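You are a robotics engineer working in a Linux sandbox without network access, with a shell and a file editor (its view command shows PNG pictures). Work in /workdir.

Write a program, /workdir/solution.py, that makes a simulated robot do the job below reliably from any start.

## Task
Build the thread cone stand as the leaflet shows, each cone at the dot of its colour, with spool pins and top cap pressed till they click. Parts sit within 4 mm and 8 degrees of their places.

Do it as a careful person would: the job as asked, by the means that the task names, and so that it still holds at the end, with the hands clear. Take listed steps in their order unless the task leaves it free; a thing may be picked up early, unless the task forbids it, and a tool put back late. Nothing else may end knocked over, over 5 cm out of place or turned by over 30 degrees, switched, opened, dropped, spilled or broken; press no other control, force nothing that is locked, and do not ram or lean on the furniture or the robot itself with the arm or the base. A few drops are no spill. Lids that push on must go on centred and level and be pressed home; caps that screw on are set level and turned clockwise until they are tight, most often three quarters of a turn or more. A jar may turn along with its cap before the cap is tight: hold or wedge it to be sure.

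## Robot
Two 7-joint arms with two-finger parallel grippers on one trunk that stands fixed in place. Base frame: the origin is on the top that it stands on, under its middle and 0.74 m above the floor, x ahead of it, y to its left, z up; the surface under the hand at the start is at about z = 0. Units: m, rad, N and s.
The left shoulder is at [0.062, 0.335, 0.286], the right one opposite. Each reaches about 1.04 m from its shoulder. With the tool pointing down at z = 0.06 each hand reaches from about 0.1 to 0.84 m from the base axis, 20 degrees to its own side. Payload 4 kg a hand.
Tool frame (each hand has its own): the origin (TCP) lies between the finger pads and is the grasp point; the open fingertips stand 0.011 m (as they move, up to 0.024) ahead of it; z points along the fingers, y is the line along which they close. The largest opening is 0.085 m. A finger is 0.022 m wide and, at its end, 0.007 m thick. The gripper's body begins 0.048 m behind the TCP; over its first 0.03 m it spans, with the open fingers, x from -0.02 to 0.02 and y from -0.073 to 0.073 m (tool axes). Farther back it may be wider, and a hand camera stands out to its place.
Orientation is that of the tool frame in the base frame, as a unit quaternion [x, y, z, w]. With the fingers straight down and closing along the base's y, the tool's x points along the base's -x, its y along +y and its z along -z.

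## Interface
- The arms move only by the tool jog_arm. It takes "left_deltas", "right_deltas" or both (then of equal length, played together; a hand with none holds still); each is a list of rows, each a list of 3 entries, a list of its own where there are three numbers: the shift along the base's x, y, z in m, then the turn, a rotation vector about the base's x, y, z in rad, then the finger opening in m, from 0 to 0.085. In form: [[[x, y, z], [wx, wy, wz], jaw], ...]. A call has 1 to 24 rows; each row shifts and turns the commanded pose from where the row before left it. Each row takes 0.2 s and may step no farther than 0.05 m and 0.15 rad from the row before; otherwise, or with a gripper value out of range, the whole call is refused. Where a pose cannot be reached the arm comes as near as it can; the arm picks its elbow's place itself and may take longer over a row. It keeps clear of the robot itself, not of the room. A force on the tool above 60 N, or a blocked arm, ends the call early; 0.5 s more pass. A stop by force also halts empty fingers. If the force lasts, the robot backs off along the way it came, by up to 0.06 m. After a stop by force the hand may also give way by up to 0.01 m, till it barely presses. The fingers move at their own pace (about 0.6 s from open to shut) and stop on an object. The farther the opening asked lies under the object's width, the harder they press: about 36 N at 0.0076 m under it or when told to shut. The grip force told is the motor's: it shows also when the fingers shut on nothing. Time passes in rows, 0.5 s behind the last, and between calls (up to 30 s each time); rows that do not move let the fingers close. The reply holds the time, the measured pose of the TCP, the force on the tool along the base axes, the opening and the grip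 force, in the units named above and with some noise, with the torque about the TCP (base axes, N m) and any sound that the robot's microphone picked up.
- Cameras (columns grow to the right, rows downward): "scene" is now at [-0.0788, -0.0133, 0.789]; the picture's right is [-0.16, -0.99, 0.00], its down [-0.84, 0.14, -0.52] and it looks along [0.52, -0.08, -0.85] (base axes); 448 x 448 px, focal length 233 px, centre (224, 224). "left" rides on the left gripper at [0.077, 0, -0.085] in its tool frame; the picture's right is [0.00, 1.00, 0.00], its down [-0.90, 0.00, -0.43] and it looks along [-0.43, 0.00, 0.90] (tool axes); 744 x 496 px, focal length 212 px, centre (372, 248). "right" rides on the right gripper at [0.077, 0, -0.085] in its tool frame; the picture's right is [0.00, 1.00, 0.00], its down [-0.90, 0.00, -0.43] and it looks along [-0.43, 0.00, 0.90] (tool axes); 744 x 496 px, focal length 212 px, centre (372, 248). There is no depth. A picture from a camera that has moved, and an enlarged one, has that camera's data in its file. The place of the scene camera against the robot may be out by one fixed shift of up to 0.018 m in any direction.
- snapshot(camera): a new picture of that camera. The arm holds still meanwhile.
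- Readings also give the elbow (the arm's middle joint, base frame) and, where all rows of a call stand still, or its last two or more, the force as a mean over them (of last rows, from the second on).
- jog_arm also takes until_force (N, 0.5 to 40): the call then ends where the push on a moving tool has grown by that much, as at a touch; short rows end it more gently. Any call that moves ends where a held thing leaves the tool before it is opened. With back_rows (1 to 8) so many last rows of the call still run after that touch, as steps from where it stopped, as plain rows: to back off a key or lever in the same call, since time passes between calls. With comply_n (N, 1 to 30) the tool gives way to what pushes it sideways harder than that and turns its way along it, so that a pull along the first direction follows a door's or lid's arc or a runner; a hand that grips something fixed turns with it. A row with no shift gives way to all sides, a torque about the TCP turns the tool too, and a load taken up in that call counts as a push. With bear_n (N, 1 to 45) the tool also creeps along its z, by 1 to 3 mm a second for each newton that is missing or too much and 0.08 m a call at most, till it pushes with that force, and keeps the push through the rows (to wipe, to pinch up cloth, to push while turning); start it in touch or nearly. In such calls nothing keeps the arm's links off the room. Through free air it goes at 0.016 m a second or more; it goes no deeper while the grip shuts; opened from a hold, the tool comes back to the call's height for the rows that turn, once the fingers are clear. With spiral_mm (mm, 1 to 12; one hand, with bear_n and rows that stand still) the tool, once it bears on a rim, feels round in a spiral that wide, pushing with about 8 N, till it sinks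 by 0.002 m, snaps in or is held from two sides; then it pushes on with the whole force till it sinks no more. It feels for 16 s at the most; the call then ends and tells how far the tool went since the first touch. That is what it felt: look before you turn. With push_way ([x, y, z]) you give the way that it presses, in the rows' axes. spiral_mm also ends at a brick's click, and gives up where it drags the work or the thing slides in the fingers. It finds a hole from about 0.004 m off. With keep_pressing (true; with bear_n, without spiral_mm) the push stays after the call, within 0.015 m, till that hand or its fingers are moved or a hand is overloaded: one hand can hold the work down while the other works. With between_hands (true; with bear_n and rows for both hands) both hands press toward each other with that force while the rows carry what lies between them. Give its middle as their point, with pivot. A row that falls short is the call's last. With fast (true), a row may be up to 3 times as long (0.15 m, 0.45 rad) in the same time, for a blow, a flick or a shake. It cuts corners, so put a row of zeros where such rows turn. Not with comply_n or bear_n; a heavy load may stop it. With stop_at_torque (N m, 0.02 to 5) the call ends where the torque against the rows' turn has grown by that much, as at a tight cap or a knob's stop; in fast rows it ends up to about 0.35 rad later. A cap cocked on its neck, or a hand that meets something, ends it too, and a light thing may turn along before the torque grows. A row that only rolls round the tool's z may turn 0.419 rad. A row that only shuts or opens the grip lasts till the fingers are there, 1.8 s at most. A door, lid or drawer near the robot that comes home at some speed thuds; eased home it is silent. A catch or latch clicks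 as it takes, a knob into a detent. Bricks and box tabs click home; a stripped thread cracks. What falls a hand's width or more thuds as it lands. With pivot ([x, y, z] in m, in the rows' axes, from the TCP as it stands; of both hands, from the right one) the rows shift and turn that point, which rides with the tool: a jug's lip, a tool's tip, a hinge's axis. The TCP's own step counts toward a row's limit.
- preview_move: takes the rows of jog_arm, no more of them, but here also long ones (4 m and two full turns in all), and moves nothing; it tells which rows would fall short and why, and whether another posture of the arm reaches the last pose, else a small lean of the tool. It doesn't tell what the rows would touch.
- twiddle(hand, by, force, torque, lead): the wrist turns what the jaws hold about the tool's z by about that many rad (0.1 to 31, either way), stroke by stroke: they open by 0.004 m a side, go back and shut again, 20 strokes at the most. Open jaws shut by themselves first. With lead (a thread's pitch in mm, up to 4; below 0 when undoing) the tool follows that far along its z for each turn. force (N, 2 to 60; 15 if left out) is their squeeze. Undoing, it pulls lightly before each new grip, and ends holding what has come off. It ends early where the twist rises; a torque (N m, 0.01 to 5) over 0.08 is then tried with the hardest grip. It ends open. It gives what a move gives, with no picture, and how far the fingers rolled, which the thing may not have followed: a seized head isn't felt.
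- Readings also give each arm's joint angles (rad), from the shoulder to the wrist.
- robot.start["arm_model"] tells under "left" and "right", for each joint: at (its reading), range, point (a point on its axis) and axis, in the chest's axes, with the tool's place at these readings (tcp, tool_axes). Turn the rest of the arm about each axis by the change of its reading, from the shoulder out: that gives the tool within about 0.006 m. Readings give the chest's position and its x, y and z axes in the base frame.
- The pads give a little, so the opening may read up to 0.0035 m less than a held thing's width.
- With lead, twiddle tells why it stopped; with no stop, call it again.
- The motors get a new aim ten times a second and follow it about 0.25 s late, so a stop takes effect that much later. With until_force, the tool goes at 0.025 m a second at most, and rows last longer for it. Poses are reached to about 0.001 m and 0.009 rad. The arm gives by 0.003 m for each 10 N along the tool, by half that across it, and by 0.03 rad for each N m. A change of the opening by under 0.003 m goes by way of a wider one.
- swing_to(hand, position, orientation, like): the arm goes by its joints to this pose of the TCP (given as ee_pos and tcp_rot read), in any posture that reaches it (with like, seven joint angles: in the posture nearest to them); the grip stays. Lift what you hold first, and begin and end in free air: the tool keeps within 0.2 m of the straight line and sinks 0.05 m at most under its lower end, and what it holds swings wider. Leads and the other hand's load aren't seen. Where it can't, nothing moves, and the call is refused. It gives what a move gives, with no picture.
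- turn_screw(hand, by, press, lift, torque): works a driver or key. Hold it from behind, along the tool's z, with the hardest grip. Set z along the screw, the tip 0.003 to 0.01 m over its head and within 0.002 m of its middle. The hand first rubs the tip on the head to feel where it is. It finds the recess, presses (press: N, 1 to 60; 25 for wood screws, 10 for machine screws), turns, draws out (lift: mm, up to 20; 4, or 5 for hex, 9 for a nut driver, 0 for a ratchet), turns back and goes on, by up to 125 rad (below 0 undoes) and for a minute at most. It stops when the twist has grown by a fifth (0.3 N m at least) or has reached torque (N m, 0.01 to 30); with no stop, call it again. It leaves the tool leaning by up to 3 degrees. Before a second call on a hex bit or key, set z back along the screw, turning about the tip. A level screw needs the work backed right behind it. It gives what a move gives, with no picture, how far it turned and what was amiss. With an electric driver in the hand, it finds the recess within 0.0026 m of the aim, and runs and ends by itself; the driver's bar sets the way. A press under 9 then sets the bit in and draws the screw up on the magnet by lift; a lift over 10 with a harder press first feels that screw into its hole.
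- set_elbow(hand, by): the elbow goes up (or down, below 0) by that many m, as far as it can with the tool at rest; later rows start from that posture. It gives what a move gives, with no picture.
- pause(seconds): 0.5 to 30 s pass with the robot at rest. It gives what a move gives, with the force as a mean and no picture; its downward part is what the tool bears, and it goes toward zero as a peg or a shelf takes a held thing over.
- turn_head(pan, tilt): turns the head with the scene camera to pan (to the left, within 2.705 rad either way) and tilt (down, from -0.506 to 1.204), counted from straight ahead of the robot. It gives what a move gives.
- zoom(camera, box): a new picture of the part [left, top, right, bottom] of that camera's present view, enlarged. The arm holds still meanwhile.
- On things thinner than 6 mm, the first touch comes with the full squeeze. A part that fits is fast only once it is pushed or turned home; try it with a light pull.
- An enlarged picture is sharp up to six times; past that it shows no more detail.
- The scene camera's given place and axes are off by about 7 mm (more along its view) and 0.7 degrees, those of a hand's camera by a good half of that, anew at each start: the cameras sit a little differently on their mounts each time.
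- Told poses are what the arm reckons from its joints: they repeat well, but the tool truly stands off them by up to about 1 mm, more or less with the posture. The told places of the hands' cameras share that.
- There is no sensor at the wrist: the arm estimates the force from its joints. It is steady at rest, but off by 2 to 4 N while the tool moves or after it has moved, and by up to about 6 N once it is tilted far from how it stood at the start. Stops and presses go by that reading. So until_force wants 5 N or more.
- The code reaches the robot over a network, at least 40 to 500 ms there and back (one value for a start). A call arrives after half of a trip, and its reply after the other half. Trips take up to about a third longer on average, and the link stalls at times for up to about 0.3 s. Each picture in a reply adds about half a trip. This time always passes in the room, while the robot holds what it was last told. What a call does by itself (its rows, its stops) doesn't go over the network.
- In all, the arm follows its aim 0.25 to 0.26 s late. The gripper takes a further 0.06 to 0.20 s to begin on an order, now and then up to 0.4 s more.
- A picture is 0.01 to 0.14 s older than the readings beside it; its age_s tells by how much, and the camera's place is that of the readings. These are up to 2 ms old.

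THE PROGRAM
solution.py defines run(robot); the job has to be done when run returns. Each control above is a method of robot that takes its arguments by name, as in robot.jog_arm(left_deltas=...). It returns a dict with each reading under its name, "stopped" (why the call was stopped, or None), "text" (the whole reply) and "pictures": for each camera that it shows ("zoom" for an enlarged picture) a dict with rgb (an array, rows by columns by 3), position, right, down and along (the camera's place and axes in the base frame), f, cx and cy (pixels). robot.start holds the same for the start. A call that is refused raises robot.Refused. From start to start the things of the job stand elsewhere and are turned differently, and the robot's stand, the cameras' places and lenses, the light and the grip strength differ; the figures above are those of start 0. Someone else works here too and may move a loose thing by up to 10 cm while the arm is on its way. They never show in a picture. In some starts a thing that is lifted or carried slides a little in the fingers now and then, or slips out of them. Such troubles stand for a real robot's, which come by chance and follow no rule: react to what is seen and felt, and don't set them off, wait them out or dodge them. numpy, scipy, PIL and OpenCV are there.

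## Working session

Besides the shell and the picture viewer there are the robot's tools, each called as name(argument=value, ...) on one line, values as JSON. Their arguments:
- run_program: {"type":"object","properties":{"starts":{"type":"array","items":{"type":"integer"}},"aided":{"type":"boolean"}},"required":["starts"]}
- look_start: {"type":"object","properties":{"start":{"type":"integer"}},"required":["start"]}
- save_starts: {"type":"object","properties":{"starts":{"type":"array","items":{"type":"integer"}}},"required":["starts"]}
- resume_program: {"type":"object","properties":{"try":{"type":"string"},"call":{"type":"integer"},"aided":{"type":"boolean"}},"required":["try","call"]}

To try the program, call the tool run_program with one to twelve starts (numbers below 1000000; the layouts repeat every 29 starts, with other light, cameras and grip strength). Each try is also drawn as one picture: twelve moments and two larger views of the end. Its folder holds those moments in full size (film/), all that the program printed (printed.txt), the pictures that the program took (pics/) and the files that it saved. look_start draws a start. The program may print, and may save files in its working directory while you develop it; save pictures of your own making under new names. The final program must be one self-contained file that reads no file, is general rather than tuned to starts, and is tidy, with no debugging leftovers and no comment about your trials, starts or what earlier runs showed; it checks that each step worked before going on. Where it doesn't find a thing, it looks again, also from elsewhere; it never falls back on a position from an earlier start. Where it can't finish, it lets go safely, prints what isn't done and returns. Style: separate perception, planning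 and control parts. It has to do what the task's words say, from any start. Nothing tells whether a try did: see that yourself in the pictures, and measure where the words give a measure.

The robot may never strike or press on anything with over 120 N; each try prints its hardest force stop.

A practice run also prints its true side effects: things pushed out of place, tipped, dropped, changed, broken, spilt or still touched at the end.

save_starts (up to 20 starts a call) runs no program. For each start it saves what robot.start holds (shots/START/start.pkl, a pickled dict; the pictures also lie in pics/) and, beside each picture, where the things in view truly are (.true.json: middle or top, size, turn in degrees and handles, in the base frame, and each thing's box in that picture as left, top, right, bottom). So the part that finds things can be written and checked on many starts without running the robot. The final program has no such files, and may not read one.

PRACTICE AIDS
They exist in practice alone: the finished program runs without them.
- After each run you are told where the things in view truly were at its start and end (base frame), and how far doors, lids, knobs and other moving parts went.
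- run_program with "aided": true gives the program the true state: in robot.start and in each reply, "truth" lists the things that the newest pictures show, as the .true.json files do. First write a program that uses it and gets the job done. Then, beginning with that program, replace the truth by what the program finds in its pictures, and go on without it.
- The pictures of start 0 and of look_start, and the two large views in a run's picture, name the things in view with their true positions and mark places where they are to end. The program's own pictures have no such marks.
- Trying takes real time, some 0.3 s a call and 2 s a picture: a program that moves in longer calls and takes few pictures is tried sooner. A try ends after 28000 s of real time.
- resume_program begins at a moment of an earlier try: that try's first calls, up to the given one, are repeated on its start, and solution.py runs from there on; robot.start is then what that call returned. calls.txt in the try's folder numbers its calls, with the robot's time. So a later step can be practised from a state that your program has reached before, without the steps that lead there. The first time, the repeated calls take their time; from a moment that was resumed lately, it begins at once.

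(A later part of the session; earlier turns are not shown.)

```bash
cd /workdir; cat src/p_job.py
```

```text
# ======================================================================================
# The job
# ======================================================================================

class SeatTrouble(Trouble):
    """A part and its seat did not meet as planned."""


class Builder:
    """Surveys the table and carries out the leaflet's steps, checking each."""

    def __init__(self, robot):
        self.robot = robot
        self.arms = [Arm(robot, side) for side in ("left", "right")]
        self.eyes = Eyes(robot, {arm.side: arm for arm in self.arms})
        self.bench, self.steps, self.unclicked = None, [], []

    # ---- moving about

    def travel(self, arm, goals, then=None):
        """Moves to the first of the goals that has a clear route and returns its number. then gives,
        for a goal's number, a pose that must be in reach from there."""
        for other in self.arms:
            if other is not arm:
                self.park(other)
        if arm.reversed and all(np.linalg.norm(goal.p - arm.pose.p) > 0.2 for goal in goals):
            self.park(arm)
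        return self.move(arm, goals, then)

    def move(self, arm, goals, then=None):
        planner = Planner(self.bench)
        for retry in (False, True):
            for number, goal in enumerate(goals):
                for path in itertools.islice(planner.routes(arm, goal, arm.load), 3):
                    if arm.can_follow(stack([path, then(number)]) if then else path):
                        arm.follow(path)
                        return number
            if goals and not retry:
                arm.raise_elbow()
        raise Trouble(f"the {arm.side} arm finds no way")

    def park(self, arm):
        if not arm.resting:
            self.move(arm, list(parked(arm)))
            if arm.reversed:
                arm.unwind()
            arm.resting = True

    def look_at(self, arm, points, distance, near=None, unlike=(), without=None):
        planner = Planner(self.bench, without)
        self.travel(arm, planner.viewpoints(arm, points, distance, near or arm.aim, unlike))

    def by_nearness(self, point, arms):
        return sorted(arms, key=lambda arm: np.linalg.norm(point - arm.chain.shoulder) + 0.15 * arm.reluctance)

    @property
    def sighted_arms(self):
        """The arms whose cameras have been measured."""
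        return [arm for arm in self.arms if arm.side in self.eyes.mounts]

    # ---- finding things

    def survey(self):
        """Finds the board, the plate and the parts, and measures the cameras on the way."""
        for arm in self.arms:
            arm.raise_elbow()
            arm.go(raised(arm), 0.04)
        views, plate, colours, board = self.find_stand()
        self.bench = bench = Bench(upright(board.p * [1, 1, 0], board.yaw), plate)
        self.steps = leaflet_steps(colours)
        for arm in self.arms:
            arm.wall_gap = bench.wall_gap
        plates, close = [], []
        for arm in self.by_nearness(plate.p, self.arms)[::-1]:
            try:
                found, wide = self.calibrate(arm)
                plates, close = plates + [found], close + wide
            except Trouble as trouble:
                print(f"Trouble: {trouble}.")
        if not plates:
            raise Trouble("neither hand camera makes out the plate")
        bench.put_plate(upright(np.mean([found.p for found in plates], axis=0), plates[-1].yaw))
        bench.measure_board(bench.plate @ plate.inverse() @ bench.board, close)
        self.eyes.mounts["scene"] = views[0].told.inverse() @ bench.board @ board.inverse() @ views[0].told
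        for view in views:
            view.pose = view.told @ self.eyes.mounts["scene"]
        for view in close + views[1:]:
            bench.update(view, LOOSE_PARTS if view in close[::2] else ())
        self.search(lambda: not bench.unseen(), seen=views[1:] + close, limit=8)

    def find_stand(self):
        """Scene views, with the plate, its dots' colours and the board as the scene camera has them."""
        for pan, tilt in ((0, 1.05), (0.3, 0.95), (-0.3, 0.95)):
            self.robot.turn_head(pan=pan, tilt=tilt)
            views = self.scene_views()
            for plate, colours in filter(None, map(find_plate, views[1:])):
                board = find_board(views[0], plate)
                if board:
                    spread = [0.002, 0.002, 0.004, 0.005, 0.005, 0.005]
                    return views, plate, colours, fit_shape(BOARD, board, views, spread, screens=[(PLATE, plate)]).pose
        raise Trouble("the base plate on its board is not to be seen")

    def scene_views(self):
        """The scene camera's whole view, then enlarged parts that cover the table."""
        return [self.eyes.take("scene")] + [self.eyes.take("scene", rectangle(0.25, 0.27, 0.03, (x, y)))
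                                            for y in (0, -0.33, 0.33) for x in (0.5, 0.2, 0.85)]

    def calibrate(self, arm):
        """Measures a hand camera's place on its mount; returns the plate's pose and some wide views."""
        poses, zooms, wide = [], [], []
        for _ in range(6):
            self.look_at(arm, self.bench.plate.to_world(PLATE.corners[4:8]), 0.3, unlike=poses)
            poses.append(arm.pose)
            zooms.append(self.eyes.take(arm.side, around(PLATE, self.bench.plate, 0.035)))
            wide.append(self.eyes.take(arm.side))
            if len(zooms) >= 3:
                found = find_plate(zooms[0]) or find_plate(zooms[-1])
                result = calibrate(zooms, found[0] if found else self.bench.plate)
                if result:
                    self.eyes.mounts[arm.side] = result[0]
                    for view in wide:
                        view.pose = view.told @ result[0]
                    return result[1], wide
        raise Trouble(f"the {arm.side} camera cannot make out the plate")

    def search(self, found, seen=(), limit=16):
        """Looks over the table from the hands until found: first where something went missing and at
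        what the views in seen hide."""
        bench = self.bench
        local = np.stack(np.meshgrid(np.arange(-0.52, 0.55, 0.04), np.arange(-0.42, 0.35, 0.04), 0.02), -1).reshape(-1, 3)
        spots = bench.board.to_world(local)
        spots[:, 2] = bench.ground.under(spots) + 0.008
        spots = spots[bench.on_table(spots) & (LEAFLET.distance(local) > 0.01)]
        spots = spots[(POST.distance(spots) > 0.02) & (COLUMNS.distance(spots) > 0.02)]
        rank = np.linalg.norm(spots - (bench.board.p if bench.lost_at is None else bench.lost_at), axis=1)
        rank += np.any([view.shows(spots, bench.bodies()) & (view.scale(spots) > 450) for view in seen], axis=0)
        spots = spots[np.argsort(rank)]
        for _ in range(limit):
            if found() or not len(spots):
                break
            view = self.view_of(circle(0.04, 0, 8) + spots[0], 0.27)
            if view:
                bench.update(view)
                spots = spots[1:][~(view.shows(spots[1:], bench.bodies(), 20) & (view.scale(spots[1:]) > 550))]
            else:
                spots = spots[np.linalg.norm(spots - spots[0], axis=1) > 0.07]
        return found()

    def view_of(self, points, distance, unlike=()):
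        """A wide view of the points from whichever hand gets there, or None."""
        for arm in self.by_nearness(points.mean(axis=0), self.sighted_arms):
            goals = Planner(self.bench).viewpoints(arm, points, distance, arm.aim, unlike)
            if goals:
                with contextlib.suppress(Trouble):
                    self.travel(arm, goals)
                    return self.eyes.take(arm.side)
        return None

    # ---- taking a part

    def choose(self, kind, seat):
        """A part of the kind and the ways to take it: to the seat, or else to the resting places that
        come with them."""
        if not self.search(lambda: self.bench.free(kind)):
            raise Trouble(f"no {kind.name} is to be found")
        things = sorted(self.bench.free(kind), key=lambda t: np.linalg.norm(t.middle - (seat or self.bench.plate).p)
                        - 0.3 * (t.rating > SURE) - t.inspected)
        for direct, limit in ((True, 6), (False, 16), (True, 16)) if seat else ((False, 16),):
            for thing in things:
                planner = Planner(self.bench, thing)
                if not direct and thing.staged > 2:
                    continue
                for goals in [seat @ kind.symmetries] if direct else self.resting_places(planner, kind, thing.pose.tilt > 0.8):
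                    ways = planner.transfers(thing, goals, self.sighted_arms, limit, anyhow=not direct)
                    if ways:
                        return thing, ways, None if direct else goals
        return things[0], [], None

    def resting_places(self, planner, kind, may_lie):
        """Sets of poses at which a part may be set down: standing, or else on its side."""
        spots = planner.free_spots(kind, [arm for arm in self.sighted_arms if not arm.hemmed_in] or self.arms)
        standing = [spot @ kind.symmetries for spot in spots]
        turns = attitudes(kind)[np.abs(attitudes(kind)[:, 2, 2]) < 0.5]
        lying = [resting(kind.shape, turns, spot.p, self.bench.ground) for spot in spots if may_lie and len(turns)]
        return [stack(goals) for goals in (standing, lying) if goals]

    def fetch(self, kind, seat):
        """Picks up a part in a grip that suits the seat, and returns the arm that has it. With no seat,
        only puts the part aside."""
        for _ in range(12):
            if self.bench.lost_at is not None:
                self.search(lambda: not self.bench.unseen(), limit=4)
                self.bench.lost_at = None
            thing, ways, stage = self.choose(kind, seat)
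            arm = ways[0].arm if ways else self.by_nearness(thing.middle, self.sighted_arms)[0]
            ways = [way for way in ways if way.arm is arm]
            try:
                if not thing.inspected:
                    self.inspect(arm, thing, hovering(ways[0].grasp) if ways else arm.aim)
                elif not ways:
                    self.bench.forget(thing)
                    raise Trouble(f"the {kind.name} cannot be taken where it is")
                elif self.take(thing, ways):
                    if stage:
                        self.set_down(arm, stage, thing.staged + 1)
                    if not (stage and seat):
                        return arm
            except Trouble:
                thing.setbacks.update({(arm, way.hold.pitch): 3 for way in ways})
                raise
        raise Trouble(f"the {kind.name} was not picked up")

    def make_room(self, steps):
        """Puts aside the parts of these steps that the growing stand would hem in."""
        for number, step in enumerate(steps):
            later = self.bench.after(steps[:number])
            seats = later.seat(step) @ step.kind.symmetries
            for thing in later.free(step.kind):
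                near = thing.state == "loose" and later.stand_gap(thing.middle) < STAND_ROOM
                if near and not Planner(later, thing).transfers(thing, seats, self.sighted_arms, 5):
                    self.insist(lambda: self.fetch(step.kind, None), 2, needed=False)

    def inspect(self, arm, thing, near):
        """Measures a loose thing from close by, and forgets it if it is not there."""
        shape, tried = thing.kind.shape, []
        while len(tried) < 3 and thing in self.bench.things and not thing.inspected:
            self.look_at(arm, thing.pose.to_world(shape.corners), 0.22 + 0.3 * shape.radius, near, tried, thing)
            tried.append(arm.pose)
            self.bench.update(self.eyes.take(arm.side), [thing.kind])
            if thing in self.bench.things:
                self.bench.inspect(self.eyes.take(arm.side, around(*thing.body, 0.025)), thing)
        if thing in self.bench.things and not thing.inspected:
            self.bench.forget(thing, ghost=True)

    def take(self, thing, ways):
        """Grips the thing in the first way that works out; returns False if it has to be looked at anew."""
        arm, kind = ways[0].arm, thing.kind
        arm.opening = ways[0].hold.opening
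        way = ways[self.travel(arm, [hovering(way.grasp) for way in ways], lambda i: ways[i].grasp)]
        if arm.opening != way.hold.opening:
            arm.grip(way.hold.opening)
        if not self.still_clear(arm, thing, way.grasp):
            return False
        view = self.eyes.take(arm.side, around(*thing.body, 0.012))
        fit = refit(view, thing, self.bench.bodies(thing))
        if fit.support < 0.3 or np.linalg.norm(fit.pose.to_world(kind.shape.middle) - thing.middle) > 0.006:
            thing.state, thing.inspected = "loose", False
            return False
        grasp = fit.pose @ thing.pose.inverse() @ way.grasp
        arm.go(hovering(grasp).shifted(0.3 * (grasp.p - hovering(grasp).p)))
        for force in (7, 9):
            touched = arm.feel(grasp, force) and gap(arm.pose, grasp) > 0.003
            if not touched:
                break
        tool = arm.pose
        if not touched:
            arm.grip(0)
        if touched or not (-0.002 if kind.slim else -0.005) < arm.width - way.hold.width < 0.007:
            arm.grip(way.hold.opening)
            arm.go(hovering(grasp))
            thing.setbacks[arm, way.hold.pitch] += 1
            thing.state, thing.inspected = "loose", False
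            if kind.slim and sum(thing.setbacks.values()) > 1:
                self.bench.forget(thing, ghost=True)
            return False
        self.bench.forget(thing)
        held = way.hold.pose.inverse().shifted((tool.inverse() @ grasp).p * [1, 0, 1])
        arm.load = Load(kind, held, held, arm.width)
        arm.go(arm.aim.shifted(0.03 * Z), 0.01)
        return True

    def still_clear(self, arm, thing, grasp):
        """Looks round from above a grasp; returns whether nothing has been moved into the hand's way."""
        self.bench.update(self.eyes.take(arm.side))
        if thing not in self.bench.things or self.bench.lost_at is not None:
            return False
        return np.isfinite(Planner(self.bench, thing).crowding(grasp.flat(), hand_points(millimetres(arm.opening)))[0])

    def set_down(self, arm, goals, staged):
        """Leaves the load at one of the goal poses, to be taken again."""
        load = arm.load
        places = Planner(self.bench).placings(arm, load, goals)
        tools = [place @ load.held.inverse() for place in places]
        number = self.travel(arm, [tool.shifted(0.04 * Z) for tool in tools], lambda i: tools[i])
        self.measure_load(arm)
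        tool = places[number] @ load.held.inverse()
        arm.go(tool.shifted(0.02 * Z))
        for force in (5, 9):
            if arm.pose.p[2] > tool.p[2] + 0.004:
                arm.feel(tool.shifted(-0.005 * Z), force, GENTLE_STEP)
        arm.release()
        self.bench.things.append(Thing(load.kind, places[number], scale=1000, staged=staged))
        arm.go(hovering(arm.aim))

    # ---- putting a part in

    def measure_load(self, arm, view=None):
        """Fits the load's pose in the fingers; returns whether it was made out."""
        view = view or self.eyes.take(arm.side, around(arm.load.kind.shape, arm.pose @ arm.load.held, 0.02))
        fit = fit_held(view, arm.load, arm.pose)
        made_out = fit.support > 0.3 or arm.load.kind.slim
        if made_out:
            arm.load.held = arm.pose.inverse() @ fit.pose
        return made_out

    def sight_in(self, arm, step):
        """Brings the load near its seat and measures both; returns the pose that the load must take."""
        load = arm.load
        for attempt in range(4):
            planner = Planner(self.bench)
            ways = [(goal, peek) for goal in planner.placings(arm, load, self.bench.seat(step) @ step.kind.symmetries)
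                    for peek in planner.peeks(arm, load, goal, step)[attempt:attempt + 2]]
            goal = ways[self.travel(arm, [peek for _, peek in ways], lambda i: ways[i][0] @ load.held.inverse())][0]
            mouth, before = goal.p + step.entry * Z, load.held
            view = self.eyes.take(arm.side, np.r_[around(load.kind.shape, arm.pose @ load.held, 0.012),
                                                  circle(0.02, 0, 8) + mouth])
            if not self.measure_load(arm, view) or gap(before, load.held) > 0.008:
                continue
            shape, pose = self.bench.target(step)
            screens = [(load.kind.shape, arm.pose @ load.held)] + [t.body for t in self.bench.things if t.pose is not pose]
            fit = fit_shape(shape, pose, [view], [0.002, 0.002, 0, 0.003, 0.003, 0.006], pivot=mouth, screens=screens)
            if fit.support > 0.3:
                return goal.shifted(((fit.pose @ pose.inverse()).to_world(mouth) - mouth) * [1, 1, 0])
        raise SeatTrouble(f"the seat of the {step.kind.name} was not made out")

    def gauge(self, arm, step):
        """Touches down beside the seat's mouth, to feel how far a slim part has slid in the fingers."""
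        load, beside = arm.load, self.bench.seat(step) @ Pose([0.005, 0.005, step.entry])
        places = Planner(self.bench).placings(arm, load, beside @ step.kind.symmetries)
        tools = [place @ load.held.inverse() for place in places]
        tool = tools[self.travel(arm, [tool.shifted(0.03 * Z) for tool in tools], lambda i: tools[i])]
        arm.feel(tool.shifted(-0.014 * Z), 6, GENTLE_STEP)
        load.taken = load.held = arm.pose.inverse() @ (arm.pose @ load.held).at_height(beside.p[2])
        arm.go(arm.aim.shifted(0.025 * Z))

    def slide_in(self, arm, step, goal):
        """Lowers the load onto its seat, trying round the mouth if it stands on the rim; returns whether
        it went in."""
        load = arm.load
        for offset in around_mouth(arm.aim):
            tool = goal.shifted(offset) @ load.held.inverse()
            above, below = tool.shifted((step.entry + 0.02) * Z), tool.shifted(-0.005 * Z)
            arm.go(above)
            arm.feel(below, 6, GENTLE_STEP if step.entry < 0.03 else 0.004)
            height = arm.pose.p[2] - tool.p[2]
            if height > (SEATED if step.clicks else 0.0025) and abs(height - step.entry) > 0.0015:
                arm.feel(below, 10, GENTLE_STEP)
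            if arm.pose.p[2] - tool.p[2] > SEATED and not load.kind.slim:
                self.measure_load(arm)
            if (arm.pose @ load.held).p[2] < goal.p[2] + SEATED or step.clicks and arm.clicked:
                return True
            arm.go(arm.aim.at_height(above.p[2]))
        return False

    def press_home(self, arm, force):
        """Presses down from a touch, and eases off again."""
        if not arm.feel(arm.aim.shifted(-0.015 * Z), force, 0.0015):
            arm.jog(stack([arm.aim.at_height(arm.pose.p[2])]))

    def press_with_fingertips(self, arm, top):
        """Presses on a part's top with the shut hand, where the grip was too weak to make it click."""
        arm.grip(0)
        tool = Pose(top - fingertip_reach(0) * arm.aim.axis, arm.aim.R)
        self.travel(arm, [tool.shifted(0.03 * Z)], lambda _: tool)
        if arm.feel(tool.shifted(-0.004 * Z), 8):
            self.press_home(arm, 35)
        arm.go(hovering(arm.aim))

    def put_in(self, step):
        """Fetches the step's part, unless a hand has it already, and leaves it on its seat."""
        arm = next((arm for arm in self.arms if arm.load), None) or self.fetch(step.kind, self.bench.seat(step))
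        if step.kind.slim:
            self.gauge(arm, step)
        goal = self.sight_in(arm, step)
        arm.clicked = False
        if not self.slide_in(arm, step, goal):
            raise SeatTrouble(f"the {step.kind.name} did not go in")
        if step.clicks and not arm.clicked:
            self.press_home(arm, 24)
        self.bench.note_seated(step, goal)
        arm.release()
        arm.go(hovering(arm.aim))

    def confirm(self, arm, step):
        """Checks that a released part is on its seat, from elsewhere too if need be."""
        thing, tried = self.bench.seated[step], []
        shape, goal = thing.body
        for attempt in range(3):
            if attempt:
                self.look_at(arm, goal.to_world(shape.corners), 0.22, unlike=tried, without=thing)
            tried.append(arm.pose)
            view = self.eyes.take(arm.side, around(shape, goal, 0.012))
            fit = fit_shape(shape, goal, [view], [0.0015, 0.0015, 0.001, 0.008, 0.008, 0], screens=self.bench.bodies(thing))
            if fit.support > 0.3:
                thing.pose = Pose(fit.pose.p, goal.R).at_height(goal.p[2])
                return
        self.bench.note_unseated(step)
        raise SeatTrouble(f"the {step.kind.name} is not on its seat")

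    def install(self, step):
        if step not in self.bench.seated:
            self.put_in(step)
        thing = self.bench.seated[step]
        arm = min(self.sighted_arms, key=lambda arm: np.linalg.norm(arm.pose.p - thing.middle))
        if step.clicks and not arm.clicked:
            self.press_with_fingertips(arm, thing.pose.to_world(step.kind.shape.height * Z))
        self.confirm(arm, step)
        if step.clicks and not arm.clicked:
            self.unclicked.append(step)

    # ---- the whole job

    def recover(self):
        """Finds out after a trouble whether the hands still hold their loads, and sets down one that
        has failed twice, to take it anew."""
        for arm in self.arms:
            if arm.load:
                load, arm.load = arm.load, None
                arm.grip(0)
                if arm.width > 0.4 * load.width:
                    arm.load = load
                    load.setbacks += 1
                    if load.setbacks > 1 + load.kind.slim:
                        self.unload(arm)
                else:
                    self.bench.lost_at = arm.pose.p * [1, 1, 0]
                    arm.grip(load.width + GRASP_PLAY)

    def check_plate(self):
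        """Looks whether the plate, with what is built on it, has been moved."""
        bench = self.bench
        arm = min(self.sighted_arms, key=lambda arm: (arm.load is None, arm.reluctance))
        with contextlib.suppress(Trouble):
            self.look_at(arm, bench.plate.to_world(PLATE.corners[4:8]), 0.33)
        view = self.eyes.take(arm.side, around(PLATE, bench.plate, 0.1))
        found = find_plate(view)
        fits = [fit_shape(PLATE, start, [view], [0.004, 0.004, 0, 0, 0, 0.03], screens=bench.bodies()[3:])
                for start in [bench.plate] + ([found[0]] if found else [])]
        fit = max(fits, key=lambda fit: fit.support)
        if fit.support > 0.4 and gap(fit.pose, bench.plate) > 0.002:
            bench.put_plate(fit.pose)

    def unload(self, arm):
        """Sets the load down wherever the arm can."""
        for goals in self.resting_places(Planner(self.bench), arm.load.kind, True):
            with contextlib.suppress(Trouble):
                return self.set_down(arm, goals, 1)

    def insist(self, action, attempts, needed=True):
        """Tries an action until it goes through."""
        for attempts_left in reversed(range(attempts)):
            try:
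                return action()
            except Trouble as trouble:
                self.recover()
                if needed and not attempts_left:
                    raise
                print(f"Trouble: {trouble}.")
                if isinstance(trouble, SeatTrouble):
                    self.check_plate()

    def review(self):
        """Looks the finished stand over from two sides, and takes off the list what is out of place."""
        outer = {step: thing for step, thing in self.bench.seated.items() if step.kind in (*CONES.values(), BAR, CAP)}
        points, doubtful, poses = np.array([thing.middle for thing in outer.values()]), set(outer), []
        arm = self.by_nearness(self.bench.plate.p, self.sighted_arms)[0]
        for _ in range(3):
            with contextlib.suppress(Trouble):
                self.look_at(arm, points, 0.3, unlike=poses)
            poses.append(arm.pose)
            view = self.eyes.take(arm.side, np.r_[points + 0.06 * Z, points - 0.06 * Z])
            doubtful -= {step for step in doubtful if refit(view, outer[step], self.bench.bodies(outer[step])).support > 0.3}
            if not doubtful:
                break
        for step in doubtful:
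            self.bench.note_unseated(step)

    def build(self):
        self.survey()
        first_cone = next(number for number, step in enumerate(self.steps) if step.kind in CONES.values())
        for number, step in enumerate(self.steps):
            if number == first_cone:
                self.make_room(self.steps[number:])
            self.insist(lambda: self.install(step), 7)
        self.review()

    def finish(self):
        """Sets down what the hands hold, takes them clear and tells what is not done."""
        for arm in self.arms if self.bench else []:
            if arm.load:
                self.unload(arm)
            with contextlib.suppress(Trouble):
                self.park(arm)
        undone = [step.kind.name for step in self.steps if step not in self.bench.seated] if self.bench else ["all parts"]
        undone += [step.kind.name + " (no click heard)" for step in self.unclicked]
        print("Not in place: " + ", ".join(undone) + "." if undone else "The stand is built.")


def run(robot):
    builder = Builder(robot)
    try:
        builder.build()
    except Trouble as trouble:
        print(f"Stopped: {trouble}.")
    builder.finish()
```

```bash
cd /workdir; cat dev/lib.py dev/trace.py dev/odd.py; tail -40 runs/020_start8/log.txt | cut -c1-220
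```

```text
import glob, json, pickle, sys, os
for _f in sorted(glob.glob('/workdir/src/[a-y]_*.py')):
    exec(compile(open(_f).read(), _f, 'exec'))
from PIL import Image
np.set_printoptions(precision=4,suppress=True,linewidth=170)
def load_pic(path):
    p=json.load(open(path.replace('.png','.json'))); p['rgb']=np.array(Image.open(path).convert('RGB')); return p
def draw(view,items,img=None,col=(0,255,0),up=1):
    img=cv2.resize(view.rgb,None,fx=up,fy=up,interpolation=cv2.INTER_CUBIC) if img is None else img
    for shape,pose in items:
        P,_=shape.edges(pose.to_local(view.pose.p),5/view.scale(pose.p)/up)
        for u in (view.project(pose.to_world(P))+.5)*up-.5:
            if np.abs(u).max()<5000: cv2.circle(img,(int(round(u[0]*16)),int(round(u[1]*16))),12,col,-1,cv2.LINE_AA,4)
    return img
def montage(ims,cols,path,scale=1.0):
    h=max(i.shape[0] for i in ims); w=max(i.shape[1] for i in ims)
    W=np.zeros((h*((len(ims)+cols-1)//cols),w*cols,3),np.uint8)
    for k,i in enumerate(ims): W[k//cols*h:k//cols*h+i.shape[0],k%cols*w:k%cols*w+i.shape[1]]=i
    if scale!=1: W=cv2.resize(W,None,fx=scale,fy=scale,interpolation=cv2.INTER_AREA)
    Image.fromarray(W).save(path)

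def run_views(run):
    """the views of a traced run, rebuilt"""
    run=glob.glob(f'/workdir/runs/{run}' if 'start' in run else f'/workdir/runs/{run}_*')[0]; s=int(run.split('start')[-1])
    metas,fits=pickle.load(open(run+'/trace.pkl','rb'))[:2]
    files=[f for f in sorted(glob.glob(run+'/pics/*.png'),key=lambda f:int(os.path.basename(f).split('_')[0])) if not os.path.basename(f).startswith('000')]
    d=pickle.load(open('/workdir/shots/0/start.pkl','rb'))
    if os.path.exists(run+'/start.pkl'): d=pickle.load(open(run+'/start.pkl','rb'))
    chains={a:Chain(d['arm_model'][a],Pose(d['chest position'],np.array(d['chest axes']).T)) for a in('left','right')}
    def get(i):
        m=metas[i]; v=View(load_pic(files[i]),Pose(*m['mount']) if m['mount'] else Pose(),[(POST,Pose())])
        for side,(p,R,w,q) in m['arms'].items():
            v.screens+=[(finger_shape(round(w*1000)),Pose(p,R))]
            v.screens+=[] if side==m['cam'] else [(WRIST,Pose(p,R)),(chains[side].links(q),Pose())]
        v.masks=colour_masks(v,m['mat']); v.meta=m; v.file=files[i]
        return v
    return get,metas,fits
def th(t): return f'{t.kind.name}({t.middle[0]:.3f},{t.middle[1]:.3f},{t.middle[2]:.3f} T{np.degrees(t.pose.tilt):.0f} r{t.rating:.2f})'


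# ---- development tracing (not part of the final program)
import pickle, time, traceback
np.set_printoptions(precision=4,suppress=True,linewidth=170)
_T={'t':0.0,'n':0,'pic':0,'views':[],'truth':{},'last':''}
_LOG=open('log.txt','w'); _print=print
def _log(*a): _print(f"[{_T['t']:.0f}s c{_T['n']}]",*a,file=_LOG,flush=True)
def print(*a): _log('PRINT',*a); _print(*a,flush=True)
def _mm(v): return (np.asarray(v)*1000).round(1)
class _Spy:
    def __init__(s,robot): s._r=robot; s.start=robot.start; s.Refused=robot.Refused
    def __getattr__(s,name):
        f=getattr(s._r,name)
        def call(**k):
            r=f(**k); _T['n']+=1; _T['t']=r.get('time_s',_T['t']); _T['pic']+=len(r.get('pictures') or {})
            keys=('time_s','left_','right_','chest','head ','left joints','right joints','Picture','picture')
            ex=[l for l in r['text'].split('\n') if l and not l.startswith(keys)]
            if name=='preview_move':
                if 'every row is in reach' not in r['text']: _log('   preview:',r['text'][:260].replace('\n',' | '))
            elif name in('jog_arm','set_elbow','swing_to'):
                ex=[l[:150] for l in ex if not('until_force' in k and 'as much as was asked' in l) and not(name=='set_elbow' and 'out of reach' in l)]
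                if name!='jog_arm': _log('   '+name,k['hand'],r[k['hand']+'_elbow'],np.round(r[k['hand']+'_joint angles'],1))
                if ex: _log('   ',name,{a:b for a,b in k.items() if 'deltas' not in a},ex)
                _T['reply']=r
            if r.get('truth'):
                now=[(t['name'],np.array(t['centre']),t['tilt'],t['yaw']) for t in r['truth']]
                _T['truth']=now
            return r
        return call
def _wrap(cls,name,before=None,after=None):
    f=getattr(cls,name) if isinstance(cls,type) else cls[name]
    def g(*a,**k):
        if before: before(*a,**k)
        t=time.process_time(); r=f(*a,**k)
        if after: after(r,time.process_time()-t,*a,**k)
        return r
    if isinstance(cls,type): setattr(cls,name,g)
    else: cls[name]=g
def _take(v,dt,self,cam,pts=None):
    _T['views'].append(dict(pic=_T['pic'],cam=cam,zoom=pts is not None,mount=self.mounts.get(cam) and (np.array(self.mounts[cam].p),np.array(self.mounts[cam].R)),mat=self.mat[cam],
        arms={s:(np.array(a.pose.p),np.array(a.pose.R),a.width,a.joints) for s,a in self.arms.items()},truth=_T['truth']))
    v.number=len(_T['views'])-1
_wrap(Eyes,'take',after=_take)
_FITS=[]
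def _fit(r,dt,shape,pose,views,spread,*a,**k):
    nm=next((n for n,s in [(x.name,x.shape) for x in [PIN,LOWER_MAST,UPPER_MAST]+LOOSE_PARTS]+[('plate',PLATE),('board',BOARD),('peg',BAR_WITH_PEG)] if s is shape),'?')
    caller=traceback.extract_stack(limit=3)[0].name
    if caller not in('fit_part','find_plate','calibrate','<genexpr>','<listcomp>','fit_held','fit_slim','_back_in_rack'):
        _FITS.append((getattr(views[0],'number',-1),caller,nm,np.array(pose.p),np.array(pose.R),np.array(r.pose.p),np.array(r.pose.R),r.support))
        _log(f'   fit {caller} {nm} v{getattr(views[0],"number",-1)} d',_mm(r.pose.p-pose.p),'rot',(rotvec_of(r.pose.R@pose.R.T)*57.3).round(1),f'sup {r.support:.2f} shown {r.shown:.2f}')
_wrap(globals(),'fit_shape',after=_fit)
def _th(t): return f'{t.kind.name}({t.middle[0]:.3f},{t.middle[1]:.3f},{t.middle[2]:.3f} T{np.degrees(t.pose.tilt):.0f} r{t.rating:.2f})'
def _things(b): _log('things:',*[_th(t) for t in b.things if t.state=='loose'])
_wrap(Builder,'survey',after=lambda r,dt,b:(_log('survey cpu',round(dt,1),'board',b.bench.board.p,b.bench.board.yaw.round(3),'scene',_mm(b.eyes.mounts['scene'].p),[s.kind.name for s in b.steps[8:12]]),_things(b.bench)))
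_wrap(Builder,'calibrate',after=lambda r,dt,b,a:_log('calibrated',a.side,len(r[1]),_mm(b.eyes.mounts[a.side].p),rotvec_of(b.eyes.mounts[a.side].R),'plate',r[0].p,r[0].yaw.round(4)))
_wrap(Builder,'install',before=lambda b,s:_log('== STEP',s.kind.name,s.x))
_wrap(Builder,'look_at',before=lambda b,a,pts,*r,**k:_log('  look',a.side,pts.mean(0).round(3)))
def _ch(r,dt,b,*s):
    t,ways,stage=r
    if not ways: return _log('  choose',_th(t),'NO WAYS')
    w=ways[0]
    _log('  choose',_th(t),'insp' if t.inspected else '',w.arm.side,f'cost {w.cost:.1f} pitch {np.degrees(w.hold.pitch):.0f} tooltilt {np.degrees(np.pi-w.grasp.tilt):.0f} open {w.hold.opening:.3f} hold',_mm(w.hold.pose.p),'STAGE' if stage else '',f'cpu {dt:.1f}')
_wrap(Builder,'choose',after=_ch)
def _insp(r,dt,b,v,t):
    _FITS.append((v.number,'inspect',t.kind.name,np.array(t.pose.p),np.array(t.pose.R),np.array(t.pose.p),np.array(t.pose.R),t.rating)); _log('  inspected',f'v{v.number}',_th(t),f'cpu {dt:.1f}')
_wrap(Bench,'inspect',after=_insp)
_wrap(Bench,'forget',before=lambda b,t,ghost=False:_log('  forget',_th(t),'ghost' if ghost else '') if not {f.name for f in traceback.extract_stack(limit=4)}&{'take','_prune','after'} else None)
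def _true(P,kind):
    c=P.to_world(kind.shape.middle)
    L=[t for t in _T['truth'] if kind.name.split()[-1] in t[0]]
    if not L: return None
    t=min(L,key=lambda t:np.linalg.norm(t[1]-c))
    return (t[1]-c,t[2]) if np.linalg.norm(t[1]-c)<0.03 else None
def _held(r,dt,view,load,tool):
    kind,pose=load.kind,tool@load.taken
    _FITS.append((view.number,'held',kind.name,np.array(pose.p),np.array(pose.R),np.array(r.pose.p),np.array(r.pose.R),r.support))
    t=_true(r.pose,kind)
    _log(f'   held v{view.number} d',_mm((r.pose.p-pose.p)@tool.R),'rot',(rotvec_of(r.pose.R@pose.R.T)@tool.R*57.3).round(1),f'sup {r.support:.2f}',*(('TRUE-est',_mm(t[0]@tool.R),'tilt',t[1],'vs',np.degrees(r.pose.tilt).round(1)) if t else ()))
_wrap(globals(),'fit_held',after=_held)
_wrap(Builder,'take',after=lambda r,dt,b,t,w:_log('  take',r,'width',w[0].arm.width,'q',w[0].arm.joints.round(1)))
_wrap(Builder,'slide_in',before=lambda b,a,s,g:_T.update(home=g@a.load.held.inverse()),after=lambda r,dt,b,a,s,g:(_log('  slide_in',r,'q',a.joints.round(1)),_T.pop('home')))
_wrap(Arm,'feel',after=lambda r,dt,a,p,f,*x:_log('   feel',f,r,_mm(a.pose.p-_T.get('home',p).p),'F',_T['reply'][a.side+'_ft_force']) if (r or 'home' in _T) else None)
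_wrap(Builder,'gauge',before=lambda b,a,s:_T.update(was=a.load.held),after=lambda r,dt,b,a,s:_log('   touch_down',_mm(-((a.load.held.p-_T['was'].p)@a.pose.R.T)[2]),'gauge'))
_wrap(Bench,'put_plate',before=lambda b,p:_log('  put_plate',p.p,p.yaw.round(4)))
_wrap(Builder,'set_down',before=lambda b,a,*r:_log('  set_down',a.side))
_wrap(Builder,'park',before=lambda b,a:None if a.resting else _log('  park',a.side))
_wrap(Builder,'view_of',after=lambda r,dt,b,p,*a:_log('  view_of',p.mean(0).round(2),r and f'v{r.number}'))
_wrap(Builder,'review',before=lambda b:_log('== REVIEW'))
_run=run
def run(robot):
    pickle.dump({k:v for k,v in robot.start.items() if k!='pictures'},open('start.pkl','wb'))
    try: _run(_Spy(robot))
    finally:
        pickle.dump((_T['views'],_FITS),open('trace.pkl','wb')); _log('end, cpu',round(time.process_time()))
"""odd.py RUN : the unusual lines of a run's log"""
import sys,glob,re
import numpy as np
for f in sorted(glob.glob(f'/workdir/runs/{sys.argv[1]}*/log.txt')):
    print('#####',f.split('/')[3]); step=''; last=None; n=0
    ALL=open(f).read().split('\n'); gauge_next=lambda l:any('gauge' in x for x in ALL[ALL.index(l)+1:ALL.index(l)+2])
    for l in open(f):
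        l=l.rstrip(); show=False
        nums=lambda key:np.array(re.search(key+r' ?\[([^\]]*)\]',l).group(1).split(),float)
        if '== ' in l: step=l; n=0; continue
        if re.search('PRINT|forget|set_down|preview|view_of|thud|stopped|short|take False|slide_in False|survey cpu|end, cpu',l): show=True
        m=re.search(r'sup ([\d.]+)',l)
        if m and float(m.group(1))<0.36: show=True
        if ' held v' in l and (np.abs(nums(' d')).max()>2.5 or np.abs(nums('rot')).max()>1.5 or 'TRUE' in l and np.abs(nums('TRUE-est')).max()>2.6): show=True
        if re.search('fit (refit|sight_in|confirm)',l) and np.abs(nums(' d')).max()>3: show=True
        if 'gauge' in l and abs(float(l.split('touch_down')[1].split()[0]))>1.5 or 'put_plate' in l and step is not None and n>0: show=True
        if 'gauge' in l: n=0
        if 'feel' in l:
            n+=1
            if n>2 or 'feel 10' in l or 'feel 6 True' in l and nums('True')[2]>5.9 and not gauge_next(l) or 'feel 7' in l or 'feel 11' in l: show=True
        if 'forget' in l and last and 'forget' in last and l.split(']')[0]==last.split(']')[0] or 'shown 0.00' in l: show=False
        if show:
            if step: print(step); step=''
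            l=re.sub(r'\s+',' ',l).replace('[ ','[')
            if 'view_of' in l and last and 'view_of' in last: print(' ',l.split('view_of')[1],end=''); continue
            print(' ',l[:170]); last=l
[799s c444]    set_elbow right [0.3499, -0.3331, 0.5909] [ 0.   0.8  0.   2.3 -0.   0.8  0. ]
[799s c444]   set_down right
[801s c445]    set_elbow right [0.3499, -0.3331, 0.5909] [ 0.   0.8  0.   2.3 -0.   0.8  0. ]
[801s c445] PRINT Trouble: the right arm finds no way.
[801s c445] == STEP top cap 0
[803s c446]    set_elbow right [0.3499, -0.3331, 0.5909] [ 0.   0.8  0.   2.3 -0.   0.8  0. ]
[805s c447]   set_down right
[806s c448]    set_elbow right [0.3499, -0.3331, 0.5909] [ 0.   0.8  0.   2.3 -0.   0.8  0. ]
[806s c448]   set_down right
[808s c449]    set_elbow right [0.3499, -0.3331, 0.5909] [ 0.   0.8  0.   2.3 -0.   0.8  0. ]
[808s c449] PRINT Trouble: the right arm finds no way.
[808s c449] == STEP top cap 0
[810s c450]    set_elbow right [0.3499, -0.3331, 0.5909] [ 0.   0.8  0.   2.3 -0.   0.8  0. ]
[812s c451]   set_down right
[814s c452]    set_elbow right [0.3499, -0.3331, 0.5909] [ 0.   0.8  0.   2.3 -0.   0.8  0. ]
[814s c452]   set_down right
[815s c453]    set_elbow right [0.3499, -0.3331, 0.5909] [ 0.   0.8  0.   2.3 -0.   0.8  0. ]
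[815s c453] PRINT Trouble: the right arm finds no way.
[815s c453] == STEP top cap 0
[817s c454]    set_elbow right [0.3499, -0.3331, 0.5909] [ 0.   0.8  0.   2.3 -0.   0.8  0. ]
[819s c455]   set_down right
[820s c456]    set_elbow right [0.3499, -0.3331, 0.5909] [ 0.   0.8  0.   2.3 -0.   0.8  0. ]
[820s c456]   set_down right
[822s c457]    set_elbow right [0.3499, -0.3331, 0.5909] [ 0.   0.8  0.   2.3 -0.   0.8  0. ]
[822s c457] PRINT Trouble: the right arm finds no way.
[822s c457] == STEP top cap 0
[824s c458]    set_elbow right [0.3499, -0.3331, 0.5909] [ 0.   0.8  0.   2.3 -0.   0.8  0. ]
[826s c459]   set_down right
[828s c460]    set_elbow right [0.3499, -0.3331, 0.5909] [ 0.   0.8  0.   2.3 -0.   0.8  0. ]
[828s c460]   set_down right
[830s c461]    set_elbow right [0.3499, -0.3331, 0.5909] [ 0.   0.8  0.   2.3 -0.   0.8  0. ]
[830s c461] PRINT Stopped: the right arm finds no way.
[830s c461]   set_down right
[832s c462]    set_elbow right [0.3499, -0.3331, 0.5909] [ 0.   0.8  0.   2.3 -0.   0.8  0. ]
[832s c462]   set_down right
[833s c463]    set_elbow right [0.3499, -0.3331, 0.5909] [ 0.   0.8  0.   2.3 -0.   0.8  0. ]
[833s c463]   park right
[834s c464]    set_elbow right [0.3499, -0.3331, 0.5909] [ 0.   0.8  0.   2.3 -0.   0.8  0. ]
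[834s c464] PRINT Not in place: top cap.
[834s c464] end, cpu 88
```

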